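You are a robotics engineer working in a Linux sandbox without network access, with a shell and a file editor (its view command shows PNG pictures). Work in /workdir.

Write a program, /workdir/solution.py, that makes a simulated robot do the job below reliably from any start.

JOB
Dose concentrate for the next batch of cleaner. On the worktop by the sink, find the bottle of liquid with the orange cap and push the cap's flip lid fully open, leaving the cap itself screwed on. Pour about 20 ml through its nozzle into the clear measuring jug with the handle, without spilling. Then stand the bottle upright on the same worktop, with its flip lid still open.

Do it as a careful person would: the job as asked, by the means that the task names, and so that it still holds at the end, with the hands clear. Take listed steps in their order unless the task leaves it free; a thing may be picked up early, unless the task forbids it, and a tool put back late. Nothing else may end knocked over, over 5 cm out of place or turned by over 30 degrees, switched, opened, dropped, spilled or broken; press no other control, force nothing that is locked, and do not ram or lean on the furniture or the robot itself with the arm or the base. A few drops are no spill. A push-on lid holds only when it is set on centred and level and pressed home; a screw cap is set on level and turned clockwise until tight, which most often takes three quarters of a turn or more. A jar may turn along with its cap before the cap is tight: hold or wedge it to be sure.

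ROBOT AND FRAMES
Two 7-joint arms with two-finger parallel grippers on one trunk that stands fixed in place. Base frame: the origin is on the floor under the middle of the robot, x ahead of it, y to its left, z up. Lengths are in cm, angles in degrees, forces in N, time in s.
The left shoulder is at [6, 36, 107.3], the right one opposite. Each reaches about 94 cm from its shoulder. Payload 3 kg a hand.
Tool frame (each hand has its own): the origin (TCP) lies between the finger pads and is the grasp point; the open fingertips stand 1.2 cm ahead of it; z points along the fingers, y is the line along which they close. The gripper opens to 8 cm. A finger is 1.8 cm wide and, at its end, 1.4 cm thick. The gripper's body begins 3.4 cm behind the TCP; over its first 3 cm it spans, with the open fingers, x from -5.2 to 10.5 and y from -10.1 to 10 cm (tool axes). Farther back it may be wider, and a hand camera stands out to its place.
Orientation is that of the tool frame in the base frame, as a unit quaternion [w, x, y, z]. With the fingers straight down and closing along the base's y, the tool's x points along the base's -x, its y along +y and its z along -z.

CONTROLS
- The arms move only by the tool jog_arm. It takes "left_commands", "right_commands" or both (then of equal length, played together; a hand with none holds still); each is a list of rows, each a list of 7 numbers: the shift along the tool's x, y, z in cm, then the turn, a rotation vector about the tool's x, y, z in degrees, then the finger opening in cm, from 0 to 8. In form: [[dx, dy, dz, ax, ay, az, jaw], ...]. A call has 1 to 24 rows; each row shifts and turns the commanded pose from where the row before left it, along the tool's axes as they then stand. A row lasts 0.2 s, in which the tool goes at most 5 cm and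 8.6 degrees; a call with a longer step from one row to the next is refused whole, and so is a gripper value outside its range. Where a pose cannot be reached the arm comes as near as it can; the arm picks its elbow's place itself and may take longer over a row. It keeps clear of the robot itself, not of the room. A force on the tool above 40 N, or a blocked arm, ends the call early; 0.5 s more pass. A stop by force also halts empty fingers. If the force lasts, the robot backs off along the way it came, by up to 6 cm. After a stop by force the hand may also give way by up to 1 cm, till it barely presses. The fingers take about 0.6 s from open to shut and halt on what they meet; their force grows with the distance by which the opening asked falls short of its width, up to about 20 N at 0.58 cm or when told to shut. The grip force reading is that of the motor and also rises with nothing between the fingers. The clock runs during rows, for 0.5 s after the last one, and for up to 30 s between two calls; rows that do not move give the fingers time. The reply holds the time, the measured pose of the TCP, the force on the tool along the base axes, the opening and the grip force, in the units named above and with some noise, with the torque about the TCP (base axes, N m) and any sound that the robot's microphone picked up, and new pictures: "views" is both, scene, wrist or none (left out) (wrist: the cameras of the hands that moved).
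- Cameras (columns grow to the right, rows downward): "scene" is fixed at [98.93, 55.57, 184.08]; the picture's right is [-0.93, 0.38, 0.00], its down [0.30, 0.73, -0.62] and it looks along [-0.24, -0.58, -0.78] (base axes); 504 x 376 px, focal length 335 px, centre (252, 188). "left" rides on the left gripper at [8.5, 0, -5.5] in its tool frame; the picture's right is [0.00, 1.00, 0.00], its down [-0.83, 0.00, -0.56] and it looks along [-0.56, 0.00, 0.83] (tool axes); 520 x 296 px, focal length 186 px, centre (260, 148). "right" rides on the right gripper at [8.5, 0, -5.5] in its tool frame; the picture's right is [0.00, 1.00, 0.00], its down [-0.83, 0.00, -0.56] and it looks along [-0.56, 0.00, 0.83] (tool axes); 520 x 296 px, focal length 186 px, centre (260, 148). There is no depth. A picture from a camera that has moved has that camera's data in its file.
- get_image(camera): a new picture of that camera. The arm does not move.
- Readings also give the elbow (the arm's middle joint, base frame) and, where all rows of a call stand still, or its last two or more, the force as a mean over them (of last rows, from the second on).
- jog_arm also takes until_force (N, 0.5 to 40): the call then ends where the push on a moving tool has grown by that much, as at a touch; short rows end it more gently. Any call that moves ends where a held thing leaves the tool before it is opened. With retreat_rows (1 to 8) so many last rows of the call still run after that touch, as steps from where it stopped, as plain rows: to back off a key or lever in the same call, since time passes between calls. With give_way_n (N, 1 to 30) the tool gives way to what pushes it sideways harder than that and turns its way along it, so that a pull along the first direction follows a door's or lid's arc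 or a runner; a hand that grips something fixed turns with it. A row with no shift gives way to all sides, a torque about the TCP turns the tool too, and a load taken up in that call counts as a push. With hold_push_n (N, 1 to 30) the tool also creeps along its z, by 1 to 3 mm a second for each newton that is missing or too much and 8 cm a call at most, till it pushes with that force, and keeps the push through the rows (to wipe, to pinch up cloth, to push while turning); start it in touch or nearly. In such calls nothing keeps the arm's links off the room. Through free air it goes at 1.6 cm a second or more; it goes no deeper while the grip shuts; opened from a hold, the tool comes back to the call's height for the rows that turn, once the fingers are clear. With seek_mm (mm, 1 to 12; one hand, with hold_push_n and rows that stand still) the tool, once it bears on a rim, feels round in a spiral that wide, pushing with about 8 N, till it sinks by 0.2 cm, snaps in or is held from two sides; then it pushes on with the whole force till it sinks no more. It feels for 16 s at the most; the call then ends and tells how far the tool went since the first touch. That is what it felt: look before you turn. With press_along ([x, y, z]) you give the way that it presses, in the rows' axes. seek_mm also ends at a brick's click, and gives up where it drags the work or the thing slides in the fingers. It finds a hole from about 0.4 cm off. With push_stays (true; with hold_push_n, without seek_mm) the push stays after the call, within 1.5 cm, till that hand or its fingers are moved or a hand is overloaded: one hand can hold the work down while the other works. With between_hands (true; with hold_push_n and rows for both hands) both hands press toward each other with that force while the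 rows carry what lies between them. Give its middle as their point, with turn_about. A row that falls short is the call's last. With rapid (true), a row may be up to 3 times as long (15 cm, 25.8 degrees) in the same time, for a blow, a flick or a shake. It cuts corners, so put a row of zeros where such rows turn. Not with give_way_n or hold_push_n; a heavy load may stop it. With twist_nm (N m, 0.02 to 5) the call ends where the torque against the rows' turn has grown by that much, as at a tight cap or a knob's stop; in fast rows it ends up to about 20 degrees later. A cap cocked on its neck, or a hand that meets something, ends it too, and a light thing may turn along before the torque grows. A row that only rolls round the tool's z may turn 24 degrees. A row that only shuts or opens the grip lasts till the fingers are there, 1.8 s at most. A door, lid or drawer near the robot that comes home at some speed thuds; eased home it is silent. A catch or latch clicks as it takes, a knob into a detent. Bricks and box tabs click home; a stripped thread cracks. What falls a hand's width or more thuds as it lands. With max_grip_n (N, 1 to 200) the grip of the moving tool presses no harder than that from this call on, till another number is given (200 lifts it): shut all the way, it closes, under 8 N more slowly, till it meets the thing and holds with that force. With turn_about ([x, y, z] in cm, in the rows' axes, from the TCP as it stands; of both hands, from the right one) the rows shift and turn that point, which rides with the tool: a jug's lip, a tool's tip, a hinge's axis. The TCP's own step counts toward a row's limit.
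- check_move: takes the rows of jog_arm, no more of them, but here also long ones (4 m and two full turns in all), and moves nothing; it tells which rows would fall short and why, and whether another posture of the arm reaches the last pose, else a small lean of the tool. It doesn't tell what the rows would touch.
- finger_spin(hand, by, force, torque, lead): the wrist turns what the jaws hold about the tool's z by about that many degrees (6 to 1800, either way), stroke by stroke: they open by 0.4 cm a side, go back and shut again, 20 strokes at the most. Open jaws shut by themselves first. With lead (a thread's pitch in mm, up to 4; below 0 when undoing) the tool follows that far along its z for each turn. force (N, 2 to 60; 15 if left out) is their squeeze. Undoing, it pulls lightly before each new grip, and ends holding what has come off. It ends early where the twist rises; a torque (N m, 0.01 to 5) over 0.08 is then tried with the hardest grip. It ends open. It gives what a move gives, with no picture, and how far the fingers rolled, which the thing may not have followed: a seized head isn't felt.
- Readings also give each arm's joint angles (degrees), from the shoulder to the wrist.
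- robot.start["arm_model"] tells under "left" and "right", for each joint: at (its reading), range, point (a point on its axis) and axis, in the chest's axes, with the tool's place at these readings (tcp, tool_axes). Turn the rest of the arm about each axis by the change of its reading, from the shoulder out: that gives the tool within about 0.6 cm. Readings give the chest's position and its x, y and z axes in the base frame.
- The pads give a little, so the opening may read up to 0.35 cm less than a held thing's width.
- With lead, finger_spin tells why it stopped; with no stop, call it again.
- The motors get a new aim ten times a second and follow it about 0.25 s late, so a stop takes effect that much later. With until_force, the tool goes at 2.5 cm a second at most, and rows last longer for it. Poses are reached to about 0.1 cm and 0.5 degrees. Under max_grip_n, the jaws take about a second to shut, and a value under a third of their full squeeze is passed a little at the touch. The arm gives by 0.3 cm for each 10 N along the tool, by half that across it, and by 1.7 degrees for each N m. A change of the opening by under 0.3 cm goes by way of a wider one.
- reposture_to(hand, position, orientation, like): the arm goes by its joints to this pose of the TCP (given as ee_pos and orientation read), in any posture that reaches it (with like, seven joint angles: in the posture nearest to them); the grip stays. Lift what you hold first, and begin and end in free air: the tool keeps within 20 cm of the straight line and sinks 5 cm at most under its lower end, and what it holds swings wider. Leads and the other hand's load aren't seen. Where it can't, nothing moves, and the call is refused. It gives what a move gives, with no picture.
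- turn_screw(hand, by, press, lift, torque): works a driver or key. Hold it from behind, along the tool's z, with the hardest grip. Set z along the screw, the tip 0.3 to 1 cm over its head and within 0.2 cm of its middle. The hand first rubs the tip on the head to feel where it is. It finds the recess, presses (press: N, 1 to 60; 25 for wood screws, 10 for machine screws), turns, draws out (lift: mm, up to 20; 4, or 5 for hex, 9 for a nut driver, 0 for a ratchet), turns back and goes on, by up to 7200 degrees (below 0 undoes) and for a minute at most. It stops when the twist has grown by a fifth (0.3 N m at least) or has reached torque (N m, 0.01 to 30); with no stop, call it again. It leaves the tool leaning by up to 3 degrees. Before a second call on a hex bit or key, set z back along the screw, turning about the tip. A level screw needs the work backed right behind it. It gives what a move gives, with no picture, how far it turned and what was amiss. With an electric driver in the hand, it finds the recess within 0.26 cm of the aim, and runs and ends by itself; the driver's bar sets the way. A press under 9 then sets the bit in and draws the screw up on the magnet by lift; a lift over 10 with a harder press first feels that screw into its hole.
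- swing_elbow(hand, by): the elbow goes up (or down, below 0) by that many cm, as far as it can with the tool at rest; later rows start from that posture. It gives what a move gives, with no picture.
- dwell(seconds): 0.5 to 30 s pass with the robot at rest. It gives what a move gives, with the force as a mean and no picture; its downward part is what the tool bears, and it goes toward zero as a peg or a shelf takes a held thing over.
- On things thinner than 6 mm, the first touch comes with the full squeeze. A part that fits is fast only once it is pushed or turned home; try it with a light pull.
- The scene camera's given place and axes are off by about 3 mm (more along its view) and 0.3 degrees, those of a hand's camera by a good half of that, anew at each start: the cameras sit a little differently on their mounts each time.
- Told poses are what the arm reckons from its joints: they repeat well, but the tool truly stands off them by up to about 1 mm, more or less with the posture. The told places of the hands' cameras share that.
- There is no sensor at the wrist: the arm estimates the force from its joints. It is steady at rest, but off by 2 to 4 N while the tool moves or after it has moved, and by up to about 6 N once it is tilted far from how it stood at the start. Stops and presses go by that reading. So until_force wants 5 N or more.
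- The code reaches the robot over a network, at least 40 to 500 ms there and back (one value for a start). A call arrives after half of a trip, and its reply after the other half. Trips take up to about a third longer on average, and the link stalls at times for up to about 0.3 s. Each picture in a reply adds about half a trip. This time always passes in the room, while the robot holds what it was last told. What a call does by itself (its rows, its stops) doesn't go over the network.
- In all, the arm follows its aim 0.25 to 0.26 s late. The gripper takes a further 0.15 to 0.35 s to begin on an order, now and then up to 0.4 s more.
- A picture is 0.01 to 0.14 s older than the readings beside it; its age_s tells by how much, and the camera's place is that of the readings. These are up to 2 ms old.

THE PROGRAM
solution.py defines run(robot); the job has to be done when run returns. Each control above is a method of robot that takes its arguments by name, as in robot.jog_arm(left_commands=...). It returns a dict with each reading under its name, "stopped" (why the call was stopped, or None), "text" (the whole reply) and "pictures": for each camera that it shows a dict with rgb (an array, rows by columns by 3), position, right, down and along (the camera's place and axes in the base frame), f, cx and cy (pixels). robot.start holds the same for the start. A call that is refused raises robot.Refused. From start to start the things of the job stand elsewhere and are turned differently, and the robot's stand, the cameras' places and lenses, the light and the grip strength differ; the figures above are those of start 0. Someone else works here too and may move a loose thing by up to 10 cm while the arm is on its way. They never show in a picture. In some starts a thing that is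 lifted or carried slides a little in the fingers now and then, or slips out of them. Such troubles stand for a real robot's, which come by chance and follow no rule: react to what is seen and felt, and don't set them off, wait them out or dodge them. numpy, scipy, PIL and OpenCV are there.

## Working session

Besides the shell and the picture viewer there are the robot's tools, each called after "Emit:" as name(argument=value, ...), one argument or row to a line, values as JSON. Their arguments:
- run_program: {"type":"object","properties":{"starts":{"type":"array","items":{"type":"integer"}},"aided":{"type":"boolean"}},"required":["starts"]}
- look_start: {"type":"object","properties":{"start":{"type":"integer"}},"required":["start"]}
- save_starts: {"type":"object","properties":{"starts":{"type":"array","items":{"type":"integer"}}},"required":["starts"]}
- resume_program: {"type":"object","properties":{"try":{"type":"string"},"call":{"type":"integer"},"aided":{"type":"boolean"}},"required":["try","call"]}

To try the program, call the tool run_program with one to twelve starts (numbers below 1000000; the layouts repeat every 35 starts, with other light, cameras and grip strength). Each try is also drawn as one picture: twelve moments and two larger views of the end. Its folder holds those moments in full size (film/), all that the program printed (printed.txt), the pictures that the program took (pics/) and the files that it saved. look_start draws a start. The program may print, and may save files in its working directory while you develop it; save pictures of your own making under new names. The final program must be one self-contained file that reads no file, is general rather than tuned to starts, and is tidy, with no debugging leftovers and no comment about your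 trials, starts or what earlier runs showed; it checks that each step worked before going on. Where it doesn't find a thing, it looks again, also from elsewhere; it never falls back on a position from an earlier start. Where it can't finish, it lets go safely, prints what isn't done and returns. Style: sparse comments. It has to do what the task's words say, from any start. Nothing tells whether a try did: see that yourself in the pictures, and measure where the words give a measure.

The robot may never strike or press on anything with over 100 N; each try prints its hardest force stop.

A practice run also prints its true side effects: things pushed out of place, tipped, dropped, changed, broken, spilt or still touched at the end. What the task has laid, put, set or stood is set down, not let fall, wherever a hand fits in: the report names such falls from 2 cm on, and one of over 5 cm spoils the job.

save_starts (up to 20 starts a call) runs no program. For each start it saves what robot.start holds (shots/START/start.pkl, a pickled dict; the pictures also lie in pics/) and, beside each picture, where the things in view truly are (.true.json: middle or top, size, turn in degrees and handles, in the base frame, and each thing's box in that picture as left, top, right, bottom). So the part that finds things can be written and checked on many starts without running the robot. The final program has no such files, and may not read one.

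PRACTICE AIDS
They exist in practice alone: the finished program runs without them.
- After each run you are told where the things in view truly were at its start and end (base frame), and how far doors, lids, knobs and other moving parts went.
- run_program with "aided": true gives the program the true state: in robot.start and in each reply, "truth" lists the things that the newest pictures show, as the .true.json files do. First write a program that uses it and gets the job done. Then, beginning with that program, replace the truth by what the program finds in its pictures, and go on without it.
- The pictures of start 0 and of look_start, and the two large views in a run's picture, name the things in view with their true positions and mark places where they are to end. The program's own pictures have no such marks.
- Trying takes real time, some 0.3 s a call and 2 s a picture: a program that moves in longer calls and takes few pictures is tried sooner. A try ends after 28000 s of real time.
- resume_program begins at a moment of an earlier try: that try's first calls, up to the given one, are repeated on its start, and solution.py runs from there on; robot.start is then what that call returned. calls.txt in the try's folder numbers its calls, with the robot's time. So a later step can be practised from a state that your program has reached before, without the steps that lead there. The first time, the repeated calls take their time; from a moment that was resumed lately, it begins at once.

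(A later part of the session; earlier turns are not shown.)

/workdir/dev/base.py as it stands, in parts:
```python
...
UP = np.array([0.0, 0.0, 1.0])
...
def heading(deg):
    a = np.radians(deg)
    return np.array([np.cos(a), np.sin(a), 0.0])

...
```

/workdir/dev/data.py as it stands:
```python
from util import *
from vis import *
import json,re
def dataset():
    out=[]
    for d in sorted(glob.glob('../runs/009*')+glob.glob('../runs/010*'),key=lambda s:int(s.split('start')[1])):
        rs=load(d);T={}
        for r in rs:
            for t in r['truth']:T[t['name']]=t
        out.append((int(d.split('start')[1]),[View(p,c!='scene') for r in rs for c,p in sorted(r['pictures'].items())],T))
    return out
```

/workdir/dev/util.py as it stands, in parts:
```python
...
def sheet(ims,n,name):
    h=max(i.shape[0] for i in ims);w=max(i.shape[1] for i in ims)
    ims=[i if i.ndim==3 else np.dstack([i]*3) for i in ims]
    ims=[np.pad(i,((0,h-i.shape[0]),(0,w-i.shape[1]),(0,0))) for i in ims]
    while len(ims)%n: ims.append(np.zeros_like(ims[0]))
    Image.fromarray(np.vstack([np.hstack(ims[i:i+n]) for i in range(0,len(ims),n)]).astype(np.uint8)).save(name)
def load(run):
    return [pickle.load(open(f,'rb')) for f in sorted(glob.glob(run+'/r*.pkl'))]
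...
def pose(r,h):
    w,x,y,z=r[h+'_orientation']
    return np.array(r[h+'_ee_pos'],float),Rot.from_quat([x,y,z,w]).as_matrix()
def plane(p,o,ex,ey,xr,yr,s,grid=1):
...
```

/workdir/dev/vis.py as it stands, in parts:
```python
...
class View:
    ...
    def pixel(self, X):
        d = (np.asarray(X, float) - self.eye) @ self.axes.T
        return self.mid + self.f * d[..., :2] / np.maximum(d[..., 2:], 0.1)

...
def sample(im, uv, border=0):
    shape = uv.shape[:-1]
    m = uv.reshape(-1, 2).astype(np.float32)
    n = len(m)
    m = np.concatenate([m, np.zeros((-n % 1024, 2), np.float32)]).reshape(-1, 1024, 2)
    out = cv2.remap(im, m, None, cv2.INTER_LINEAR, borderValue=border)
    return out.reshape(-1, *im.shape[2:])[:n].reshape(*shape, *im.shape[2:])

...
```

```bash
cd /workdir/dev; cat > t2.py <<'E'
from data import *
rs=load('../runs/007_start0');r=[r for r in rs if 'left' in r['pictures']][0]
J=np.array([88.2,.6,91])-1.52*heading(-166)
a=plane(r['pictures']['left'],J,heading(-166),UP,(-8,12),(-1,17),24)
r=load('../runs/004_start0')[3]
b=plane(r['pictures']['right'],J,heading(-166),UP,(-8,12),(-1,17),24)
st=lambda im:np.clip((im.astype(float)-60)*2.2,0,255)
ims=[st(a),st(b)]
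D=dataset()
xs=np.arange(50,100,.2);ys=np.arange(-45,40,.2)
G=np.stack([*np.meshgrid(xs,ys,indexing='ij'),np.full((len(xs),len(ys)),91.)],-1)
for s,V,T in D[:5]:
    W=[];N=[]
    for v in V:
        if not v.on_hand: continue
        uv=v.pixel(G)
        g=sample(np.log(v.rgb.astype(np.float32)+10),uv);ok=sample(v.open,uv)>.99
        g=g-np.median(g[100:180,150:300][ok[100:180,150:300]],0)
        g[~ok]=np.nan;W.append(g)
        g=np.nan_to_num(g.mean(2));hp=cv2.GaussianBlur(g,(0,0),.8)-cv2.GaussianBlur(g,(0,0),2.5)
        N.append(hp/np.sqrt(cv2.GaussianBlur(hp*hp,(0,0),3)+1e-6)*ok)
    ims.append(np.clip(np.exp(np.nan_to_num(np.nanmedian(W,0)))*120,0,255)[::-1,::-1])
    c=np.maximum(cv2.GaussianBlur(N[2]*N[4],(0,0),4),cv2.GaussianBlur(N[3]*N[5],(0,0),4))
    ims.append(np.clip(c*255,0,255)[::-1,::-1])
sheet(ims,4,'../pics/m.png')
E
python3 t2.py 2>&1 | tail -2
```

```text
(no output)
```

View /workdir/pics/m.png

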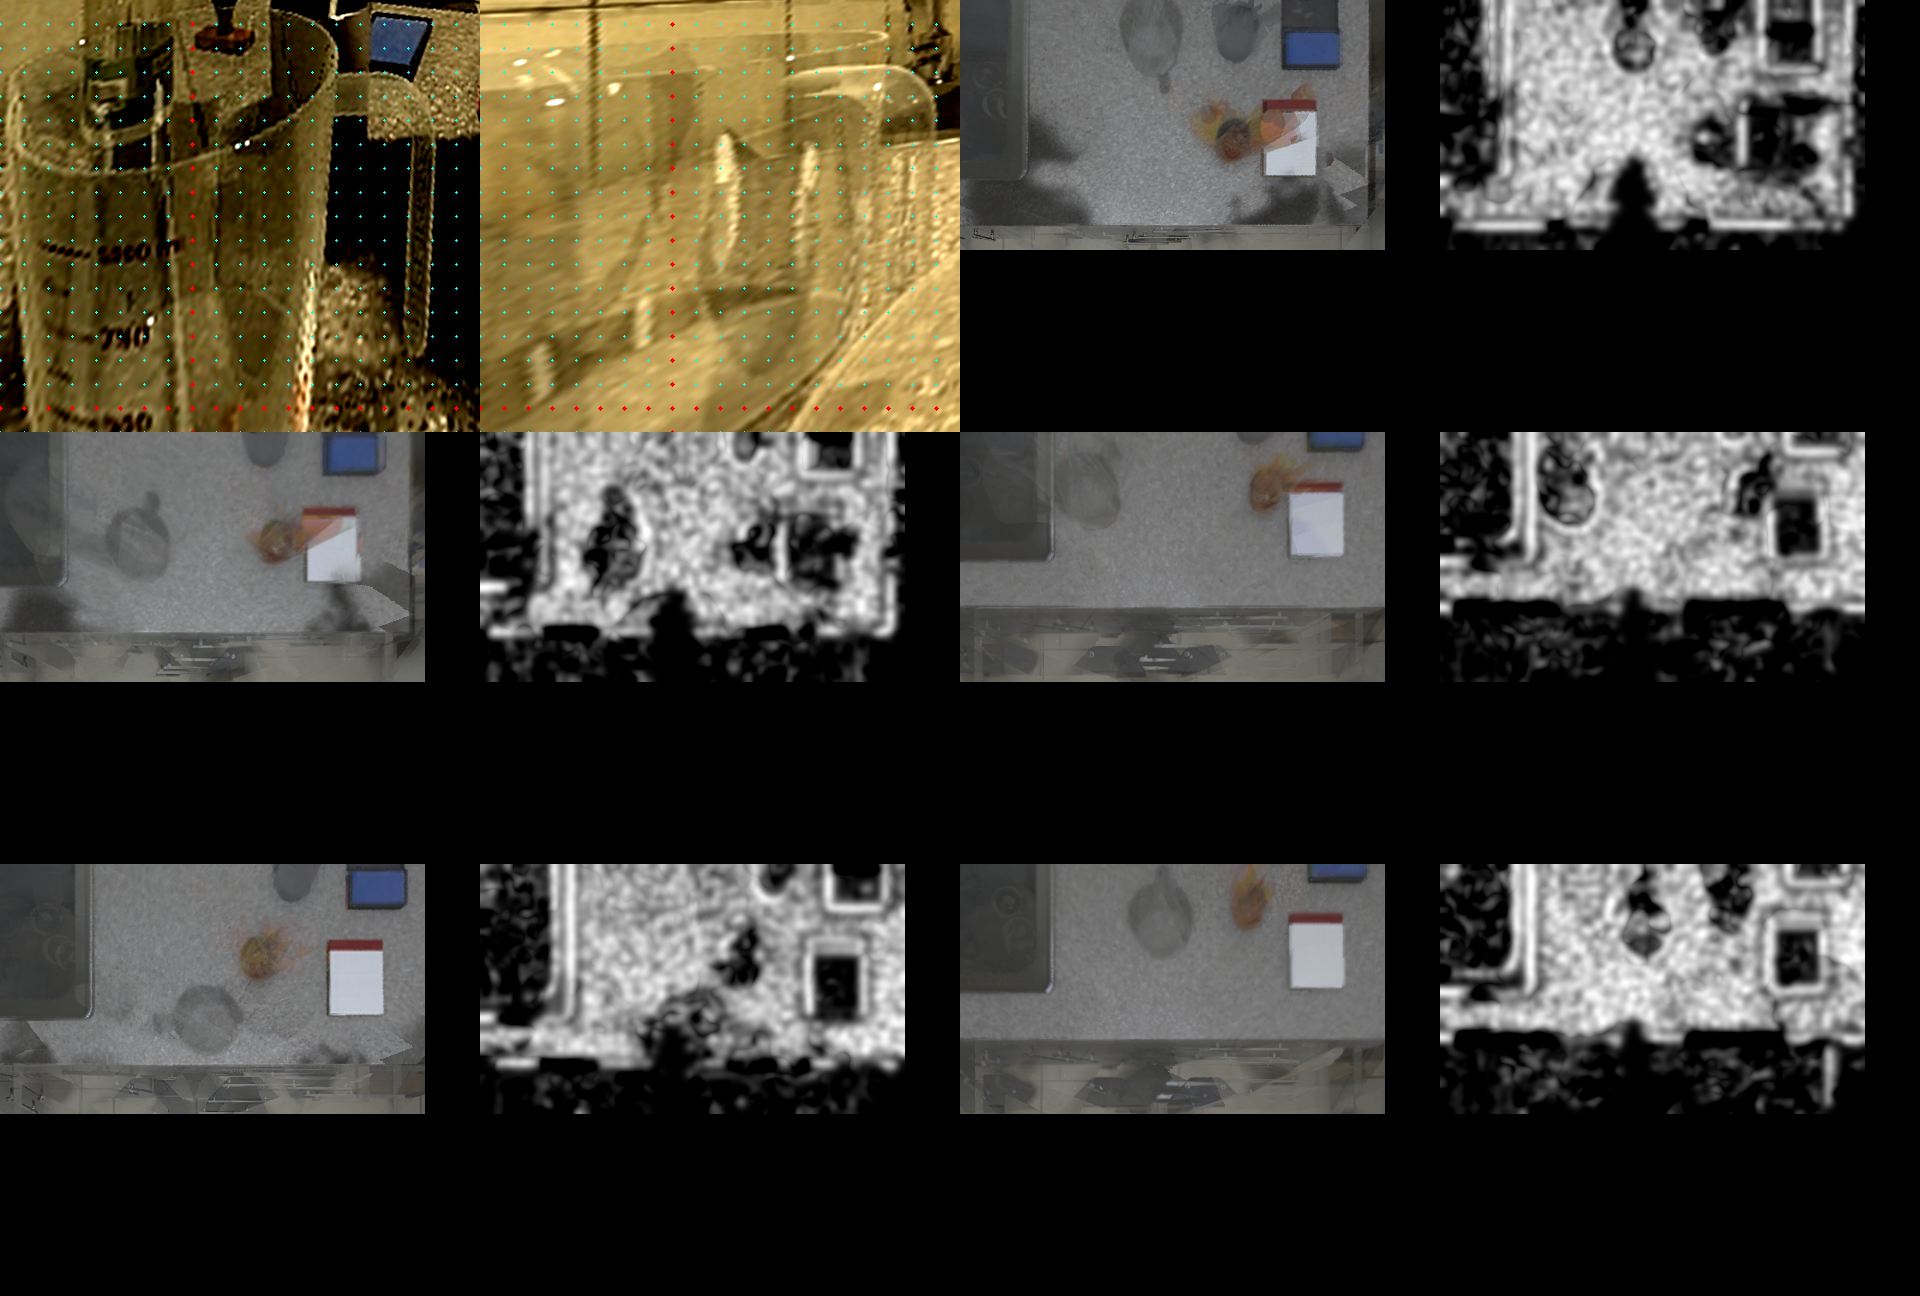

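```bash
cd /workdir/dev; cat > t3.py <<'E'
from util import *
np.set_printoptions(precision=2,suppress=True,linewidth=200)
P=[pickle.load(open(f'../shots/{s}/start.pkl','rb'))['pictures'][c] for s in range(20) for c in ('left','right')]
print(set(p['f'] for p in P))
Q=[load(d)[1]['pictures'][c] for d in sorted(glob.glob('../runs/010*')) for c in ('left','right')]
def cr(im): return cv2.resize(im[185:265,315:395],None,fx=6,fy=6,interpolation=cv2.INTER_CUBIC)
ims=[cr(p['rgb']) for p in Q[:3]]
# align all pads (both mirror sides) to the first and average at the mean offset
A=[im for p in Q for im in (p['rgb'],p['rgb'][:,::-1].copy())]
G=[np.log(a.astype(np.float32).mean(2)+10) for a in A]
ref=G[0][194:250,326:378];sh=[]
for g in G:
    m=cv2.matchTemplate(g[179:265,311:393],ref,cv2.TM_CCOEFF_NORMED);m=cv2.resize(m,None,fx=10,fy=10,interpolation=cv2.INTER_CUBIC)
    y,x=np.unravel_index(m.argmax(),m.shape);sh.append((x/10,y/10))
sh=np.array(sh);sh-=sh.mean(0);print(sh.std(0),np.abs(sh).max(0))
print('lat',((sh[::2,0]-sh[1::2,0])/2).std(),'scale',((sh[::2,0]+sh[1::2,0])/2).std())
M=np.mean([cv2.warpAffine(a,np.float32([[1,0,-s[0]],[0,1,-s[1]]]),(520,296),flags=cv2.INTER_CUBIC) for a,s in zip(A,sh)],0)
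im=cr(np.clip(255*(M/255)**.7,0,255).astype(np.uint8))
for u in range(320,395,5):
    for v in range(185,265,5): cv2.circle(im,((u-315)*6+3,(v-185)*6+3),1,(255,0,0) if u%20==0 and v%20==0 else (0,255,255),-1)
sheet(ims+[im],4,'../pics/m.png')
r=pickle.load(open('../shots/0/start.pkl','rb'));p,R=pose(r,'left');c=r['pictures']['left'];print(R.T@(c['position']-p),R.T@c['along']*100)
E
python3 t3.py
```

```text
{186.4}
[2.54 2.49] [6.52 5.2 ]
lat 1.85937820961441 scale 1.5618373594904176
[ 8.49  0.08 -5.45] [-56.32   0.01  82.63]
```

View /workdir/pics/m.png

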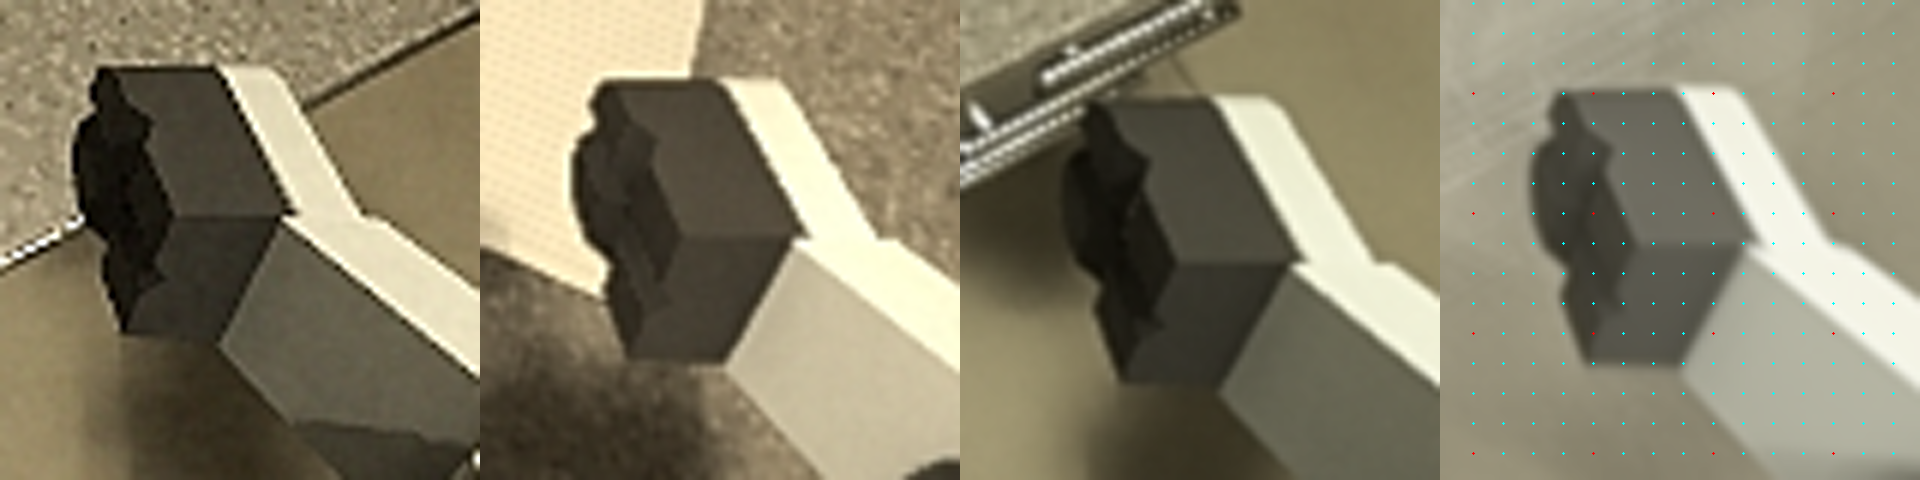

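```bash
cd /workdir; ls; ls dev runs; cat dev/base.py; cat dev/vis.py
```

```text
dev
pics
runs
shots
solution.py
start0
summ.py
dev:
base.py
data.py
e1.py
e2.py
e3.py
e4.py
e5.py
e6.py
e7.py
k2.py
kin.py
t1.py
t2.py
t3.py
util.py
vis.py

runs:
002_start0
003_start0
004_start0
005_start0
006_start0
007_start0
008_start11
008_start16
009_start11
009_start16
010_start0
010_start1
010_start12
010_start13
010_start2
010_start3
010_start4
010_start5
010_start6
010_start7
010_start8
010_start9
import pickle
import numpy as np
import cv2
from scipy.spatial.transform import Rotation as Rot

UP = np.array([0.0, 0.0, 1.0])

def unit(v):
    v = np.asarray(v, float)
    return v / np.linalg.norm(v)

def heading(deg):
    a = np.radians(deg)
    return np.array([np.cos(a), np.sin(a), 0.0])

def turn(axis, deg):
    return Rot.from_rotvec(unit(axis) * np.radians(deg)).as_matrix()

def frame(z, x):
    z = unit(z)
    y = unit(np.cross(z, x))
    return np.column_stack([np.cross(y, z), y, z])

class Rig:
    def __init__(self, robot):
        self.robot = robot
        self.now = dict(robot.start)
        self.jaw = {h: 8.0 if self.now[h + '_width'] > 7.7 else 0.0 for h in ('left', 'right')}
        self.truth = {}
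        self.n = 0
        self.take(robot.start)

    def take(self, r):
        self.now.update(r)
        for l in r['text'].split('\n'):
            if not l.startswith(('time_s', 'left_', 'right_', 'chest', 'taken', 'right joints allow', 'left joints allow')):
                print('   #', l)
        t = r.get('truth')
        if t:
            for x in (t['things'] if isinstance(t, dict) else t):
                self.truth[x['name']] = x
        if r.get('pictures'):
            pickle.dump(dict(self.now), open('r%03d.pkl' % self.n, 'wb'))
            self.n += 1
        return r

    def pose(self, h):
        w, x, y, z = self.now[h + '_orientation']
        return np.array(self.now[h + '_ee_pos'], float), Rot.from_quat([x, y, z, w]).as_matrix()

    def rows(self, h, way, step=3.0, ang=7.0):
        p, R = self.pose(h)
        rows = []
        for q, S in way:
            rv = Rot.from_matrix(R.T @ S).as_rotvec()
            n = int(max(1, np.ceil(np.linalg.norm(q - p) / step), np.ceil(np.degrees(np.linalg.norm(rv)) / ang)))
            d = (q - p) / n
            for _ in range(n):
                rows.append([*map(float, R.T @ d), *map(float, np.degrees(rv / n)), self.jaw[h]])
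                R = R @ Rot.from_rotvec(rv / n).as_matrix()
            p = np.array(q, float)
        return rows

    def jog(self, h, rows, views=None, **kw):
        for i in range(0, len(rows), 24):
            k = dict(kw)
            if views and i + 24 >= len(rows):
                k['views'] = views
            r = self.take(self.robot.jog_arm(**{h + '_commands': rows[i:i + 24]}, **k))
            if r['stopped']:
                print('STOP', r['stopped'])
                break
        return r

    def move(self, h, p, R=None, step=3.0, ang=7.0, **kw):
        if R is None:
            R = self.pose(h)[1]
        r = self.jog(h, self.rows(h, [(np.array(p, float), R)], step, ang), **kw)
        q, S = self.pose(h)
        print(h, 'at', q, 'err', (q - p).round(2), round(np.degrees(Rot.from_matrix(S.T @ R).magnitude()), 2), 'q', r[h + '_joint angles'], 'F', r[h + '_ft_force'], 't', r['time_s'])
        return r

    def grip(self, h, w, n=1, **kw):
        self.jaw[h] = w
        r = self.jog(h, [[0, 0, 0, 0, 0, 0, w]] * n, **kw)
        print(h, 'grip', r[h + '_width'], r[h + '_grip_force'], r[h + '_ft_force'])
        return r

    def look(self, c):
        return self.take(self.robot.get_image(camera=c))['pictures'][c]

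def aim(eye, target, xhint):
    """Tool pose that puts the hand camera at eye, looking at target."""
    a = unit(np.array(target, float) - eye)
    C = frame(a, xhint)
    R = C @ turn([0, 1, 0], 34.3)
    return np.array(eye, float) - R @ [8.5, 0, -5.5], R

LID = 'flip lid of the concentrate bottle'
def wrap(a):
    return (a + 180) % 360 - 180
def quat(R):
    return Rot.from_matrix(R).as_quat()[[3, 0, 1, 2]].tolist()
def pitched(az, down, cam_up=True):
    z = heading(az) * np.cos(np.radians(down)) - UP * np.sin(np.radians(down))
    x = heading(az) * np.sin(np.radians(down)) + UP * np.cos(np.radians(down))
    return frame(z, x if cam_up else -x)
from base import *

class View:
    def __init__(self, pic, on_hand):
        self.rgb = np.asarray(pic['rgb'])
        self.eye = np.array(pic['position'], float)
        self.axes = np.array([pic['right'], pic['down'], pic['along']], float)
        self.f = pic['f']
        self.mid = np.array([pic['cx'], pic['cy']]) - 0.5
        self.on_hand = on_hand
        self._edges = None
        h, w = self.rgb.shape[:2]
        self.open = np.ones((h, w), np.float32)
        if on_hand:
            for s in (-1, 1):
                poly = np.array([(66, 46), (104, 46), (190, 125), (215, 150), (125, 150), (88, 102), (66, 90)]) * [s, 1] * self.f / 186.4
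                cv2.fillPoly(self.open, [(poly + self.mid).astype(np.int32)], 0)

    def pixel(self, X):
        d = (np.asarray(X, float) - self.eye) @ self.axes.T
        return self.mid + self.f * d[..., :2] / np.maximum(d[..., 2:], 0.1)

    def edges(self, s1=0.8, s2=1.1, k=1.5):
        if self._edges is None:
            g = cv2.GaussianBlur(np.log(self.rgb.astype(np.float32).mean(2) + 20), (0, 0), s1)
            gx, gy = cv2.Scharr(g, cv2.CV_32F, 1, 0), cv2.Scharr(g, cv2.CV_32F, 0, 1)
            t = cv2.GaussianBlur(np.dstack([gx * gx - gy * gy, 2 * gx * gy, gx * gx + gy * gy]), (0, 0), s2)
            e = t[..., :2] / (t[..., 2:] + k * np.median(t[..., 2]))
            self._edges = (e - cv2.GaussianBlur(e, (0, 0), 8)) * self.open[..., None]
        return self._edges

def sample(im, uv, border=0):
    shape = uv.shape[:-1]
    m = uv.reshape(-1, 2).astype(np.float32)
    n = len(m)
    m = np.concatenate([m, np.zeros((-n % 1024, 2), np.float32)]).reshape(-1, 1024, 2)
    out = cv2.remap(im, m, None, cv2.INTER_LINEAR, borderValue=border)
    return out.reshape(-1, *im.shape[2:])[:n].reshape(*shape, *im.shape[2:])

def along(view, P, T):
    a = view.pixel(P)
    d = view.pixel(P + 0.05 * T) - a
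    n = (d ** 2).sum(-1) + 1e-12
    e = sample(view.edges(), a)
    return (e[..., 0] * (d[..., 1] ** 2 - d[..., 0] ** 2) - e[..., 1] * 2 * d[..., 0] * d[..., 1]) / n

def ring(a):
    return np.stack([np.cos(a), np.sin(a), 0 * a], -1)

def vessel_parts(view, C, r0, r1, h):
    a = np.linspace(0, 2 * np.pi, 48, endpoint=False)
    C = C[:, None]
    rim = along(view, C + r1 * ring(a) + h * UP, ring(a + np.pi / 2)).mean(1)
    foot = along(view, C + r0 * ring(a[::2]) + 0.2 * UP, ring(a[::2] + np.pi / 2)).mean(1)
    d = view.eye - C
    c = (r0 + (r1 - r0) * d[..., 2] / h) / np.hypot(d[..., 0], d[..., 1])
    t = np.linspace(0.05, 0.95, 10)[:, None]
    wall = 0
    for s in (-1, 1):
        u = ring(np.arctan2(d[..., 1], d[..., 0]) + s * np.arccos(np.minimum(c, 1)))
        T = (r1 - r0) * u + h * UP
        wall = wall + along(view, C + r0 * u + t * T, T / h).mean(1) * (c[:, 0] < 1) / 2
    return np.array([rim, foot, wall])
```

```bash
cd /workdir; cat dev/util.py dev/kin.py dev/data.py; cat dev/e7.py; cat dev/e5.py; cat dev/e6.py
```

```text
import pickle,glob,numpy as np,cv2
from PIL import Image
def proj(p,X):
    d=np.asarray(X,float)-p['position']
    z=d@p['along']
    return np.stack([p['cx']+p['f']*(d@p['right'])/z,p['cy']+p['f']*(d@p['down'])/z],-1)
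def crop(p,X,r=40,s=5):
    u,v=proj(p,X).round().astype(int)
    im=np.pad(p['rgb'],((400,400),(400,400),(0,0)))
    return cv2.resize(im[400+v-r:400+v+r,400+u-r:400+u+r],None,fx=s,fy=s,interpolation=cv2.INTER_CUBIC)
def sheet(ims,n,name):
    h=max(i.shape[0] for i in ims);w=max(i.shape[1] for i in ims)
    ims=[i if i.ndim==3 else np.dstack([i]*3) for i in ims]
    ims=[np.pad(i,((0,h-i.shape[0]),(0,w-i.shape[1]),(0,0))) for i in ims]
    while len(ims)%n: ims.append(np.zeros_like(ims[0]))
    Image.fromarray(np.vstack([np.hstack(ims[i:i+n]) for i in range(0,len(ims),n)]).astype(np.uint8)).save(name)
def load(run):
    return [pickle.load(open(f,'rb')) for f in sorted(glob.glob(run+'/r*.pkl'))]
from scipy.spatial.transform import Rotation as Rot
def pose(r,h):
    w,x,y,z=r[h+'_orientation']
    return np.array(r[h+'_ee_pos'],float),Rot.from_quat([x,y,z,w]).as_matrix()
def plane(p,o,ex,ey,xr,yr,s,grid=1):
    xs=np.arange(xr[0],xr[1],1/s);ys=np.arange(yr[1],yr[0],-1/s)
    X=np.asarray(o)+xs[None,:,None]*np.asarray(ex)+ys[:,None,None]*np.asarray(ey)
    uv=proj(p,X).astype(np.float32)-0.5
    im=cv2.remap(p['rgb'],uv[...,0],uv[...,1],cv2.INTER_CUBIC)
    if grid:
        for x in np.arange(np.ceil(xr[0]/grid)*grid,xr[1],grid):
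            for y in np.arange(np.ceil(yr[0]/grid)*grid,yr[1],grid):
                cv2.circle(im,(int(round((x-xr[0])*s)),int(round((yr[1]-y)*s))),2 if (abs(x)<1e-6 or abs(y)<1e-6) else 1,(255,0,0) if (abs(x)<1e-6 or abs(y)<1e-6) else (0,255,255),-1)
    return im
from base import *
from scipy.optimize import least_squares
S=pickle.load(open('/workdir/shots/0/start.pkl','rb'))
def fk(h,q):
    m=S['arm_model'][h]
    R=np.eye(3);t=np.zeros(3);pts=[];axs=[]
    for i in range(7):
        p=np.array(m['point'][i]);a=unit(m['axis'][i])
        pts.append(R@p+t);axs.append(R@a)
        Q=turn(a,q[i]-m['at'][i])
        t=t+R@(p-Q@p);R=R@Q
    o=np.array([0,0,107.3])
    return R@np.array(m['tcp'])+t+o,R@np.array(m['tool_axes']).T,np.array(pts)+o,np.array(axs)
def ik(h,p,R,q0,elz=None):
    rg=np.array(S['arm_model'][h]['range'])
    def f(q):
        P,Q,pts,_=fk(h,q)
        r=[*(P-p),*(Rot.from_matrix(Q@R.T).as_rotvec()*30),*((q-q0)*0.001)]
        if elz is not None:r.append((pts[3][2]-elz)*0.05)
        return r
    r=least_squares(f,np.clip(q0,rg[:,0]+1,rg[:,1]-1),bounds=(rg[:,0],rg[:,1]))
    return r.x,np.linalg.norm(r.fun[:6])
if __name__=='__main__':
    np.set_printoptions(precision=1,suppress=True,linewidth=200)
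    print(fk('right',[68.4, 80.8, -107.5, 81.7, 83.2, 108.5, 46.1])[:2])
    for B in ([70,-14.5,100.5],[89.3,-17.4,100.5],[80,-5,100.5],[62,-5,104]):
        for a in (0,20,40,60,80,100):
            R=frame(heading(a),UP)
            q,e=ik('right',np.array(B),R,np.array([-30,70,80,80,0,30,80.]),116)
            _,_,pts,ax=fk('right',q)
            print(B,a,q,round(e,2),'elbow',pts[3],'wrist',pts[5],'ax6',ax[5])
from util import *
from vis import *
import json,re
def dataset():
    out=[]
    for d in sorted(glob.glob('../runs/009*')+glob.glob('../runs/010*'),key=lambda s:int(s.split('start')[1])):
        rs=load(d);T={}
        for r in rs:
            for t in r['truth']:T[t['name']]=t
        out.append((int(d.split('start')[1]),[View(p,c!='scene') for r in rs for c,p in sorted(r['pictures'].items())],T))
    return out

def run(robot):
    g = Rig(robot)
    def both(way, views='wrist'):
        rows = {h: g.rows(h, [w], 4.5, 8) for h, w in way.items()}
        n = max(map(len, rows.values())) + 1
        for h in rows:
            rows[h] += [[0, 0, 0, 0, 0, 0, 8]] * (n - len(rows[h]))
        r = g.take(robot.jog_arm(**{h + '_commands': v for h, v in rows.items()}, views=views))
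    g.take(robot.jog_arm(left_commands=[[0, 0, 0, 0, 0, 20, 8]] * 9, right_commands=[[0, 0, 0, 0, 0, -20, 8]] * 9))
    both({'left': (np.array([56, 20, 121.]), pitched(-25, 25)), 'right': (np.array([56, -18, 121.]), pitched(25, 25))})
    both({'left': (np.array([72, 16, 124.]), pitched(-20, 42)), 'right': (np.array([72, -14, 124.]), pitched(20, 42))})

def run(robot):
    g = Rig(robot)
    g.look('right')
    c = np.array([70.35, -14.1, 106.8])
    a = 45
    t = heading(a + 90)
    S = pitched(a - 90, 60, False)
    tip = np.array([-0.9, 0, 1.2])
    def to(s, h, **kw):
        r = g.move('left', c + s * t + h * UP - S @ tip, S, **kw)
        p, R = g.pose('left')
        d = p + R @ tip - c
        g.look('right')
        print('   tip', round(d @ t, 2), round(d[2], 2), 'lid', g.truth[LID]['now'], g.truth[LID]['pivot'], 'tilt', g.truth['concentrate bottle']['tilt'], 'FR', r['right_ft_force'], [l for l in r['text'].split('\n') if 'sound' in l or 'hear' in l])
        return d @ t
    for ang in (148, 154, 160):
        to(-1.25 + 2.7 * np.cos(np.radians(ang)), 2.7 * np.sin(np.radians(ang)) , step=0.3)
    to(-1, 6)
    J = np.array([90.8, 1.2, 105.5])
    P, S = aim(J + [-20, 22, 10], J + [0, 0, -3], -UP)
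    g.move('left', P + [-8, 8, 5], S)
    p, R = g.pose('right')
    g.move('right', p + 18 * UP, R, views='wrist')
    print(g.truth[LID])
    a = 20
    N = J - 3 * heading(24) + 8 * UP
    def pour(T, back=0, up=0, **kw):
        R = turn(heading(a), -T) @ frame(heading(a), UP)
        return g.move('right', N - back * heading(a + 90) + up * UP - R @ [6.8, 0, 0.7], R, **kw)
    pour(30, 4, 10)
    pour(60, 0, 2)
    g.move('left', P, S, views='wrist')
    for T in (70, 80, 90, 100, 110, 120):
        r = pour(T, views='wrist')
        g.look('left')
        print(T, g.truth['concentrate bottle'], g.truth['measuring jug'], g.truth[LID]['now'])
    print(r['text'])
    pour(60, 0, 2)
    pour(0, 4, 12, views='both')
    g.look('left')

def run(robot):
    g = Rig(robot)
    J = np.array([90.8, 1.2, 105.5])
    a = 20
    N = J - 3 * heading(24) + 8 * UP
    def P(T):
        R = turn(heading(a), -T) @ frame(heading(a), UP)
        return N + max(0, 70 - T) * 0.17 * UP - R @ [6.8, 0, 0.7], R
    def tilt(T0, T1, **kw):
        r = g.jog('right', g.rows('right', [P(T) for T in np.linspace(T0, T1, int(abs(T1 - T0) / 5) + 1)[1:]]), **kw)
        print('tilt', np.degrees(np.arccos(g.pose('right')[1][2, 0])), r['time_s'], r['right_joint angles'])
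    Q, S = aim(J + [-14, 16, 10], J + [0, 0, -6], -UP)
    tilt(120, 0, views='wrist')
    g.jaw['left'] = 8
    g.move('left', Q, S, views='wrist')
    g.look('right')
    for T, d in ((120, 10), (140, 10)):
        tilt(0, T)
        for i in range(2):
            r = g.take(robot.dwell(seconds=d / 2))
            print(r['time_s'], r['right_ft_force'], r['right_wrist_torque'])
            g.look('right'); g.look('left')
        tilt(T, 0)
        g.take(robot.dwell(seconds=1))
        g.look('right'); g.look('left')
        print(g.truth['concentrate bottle'], g.truth['measuring jug'])
```

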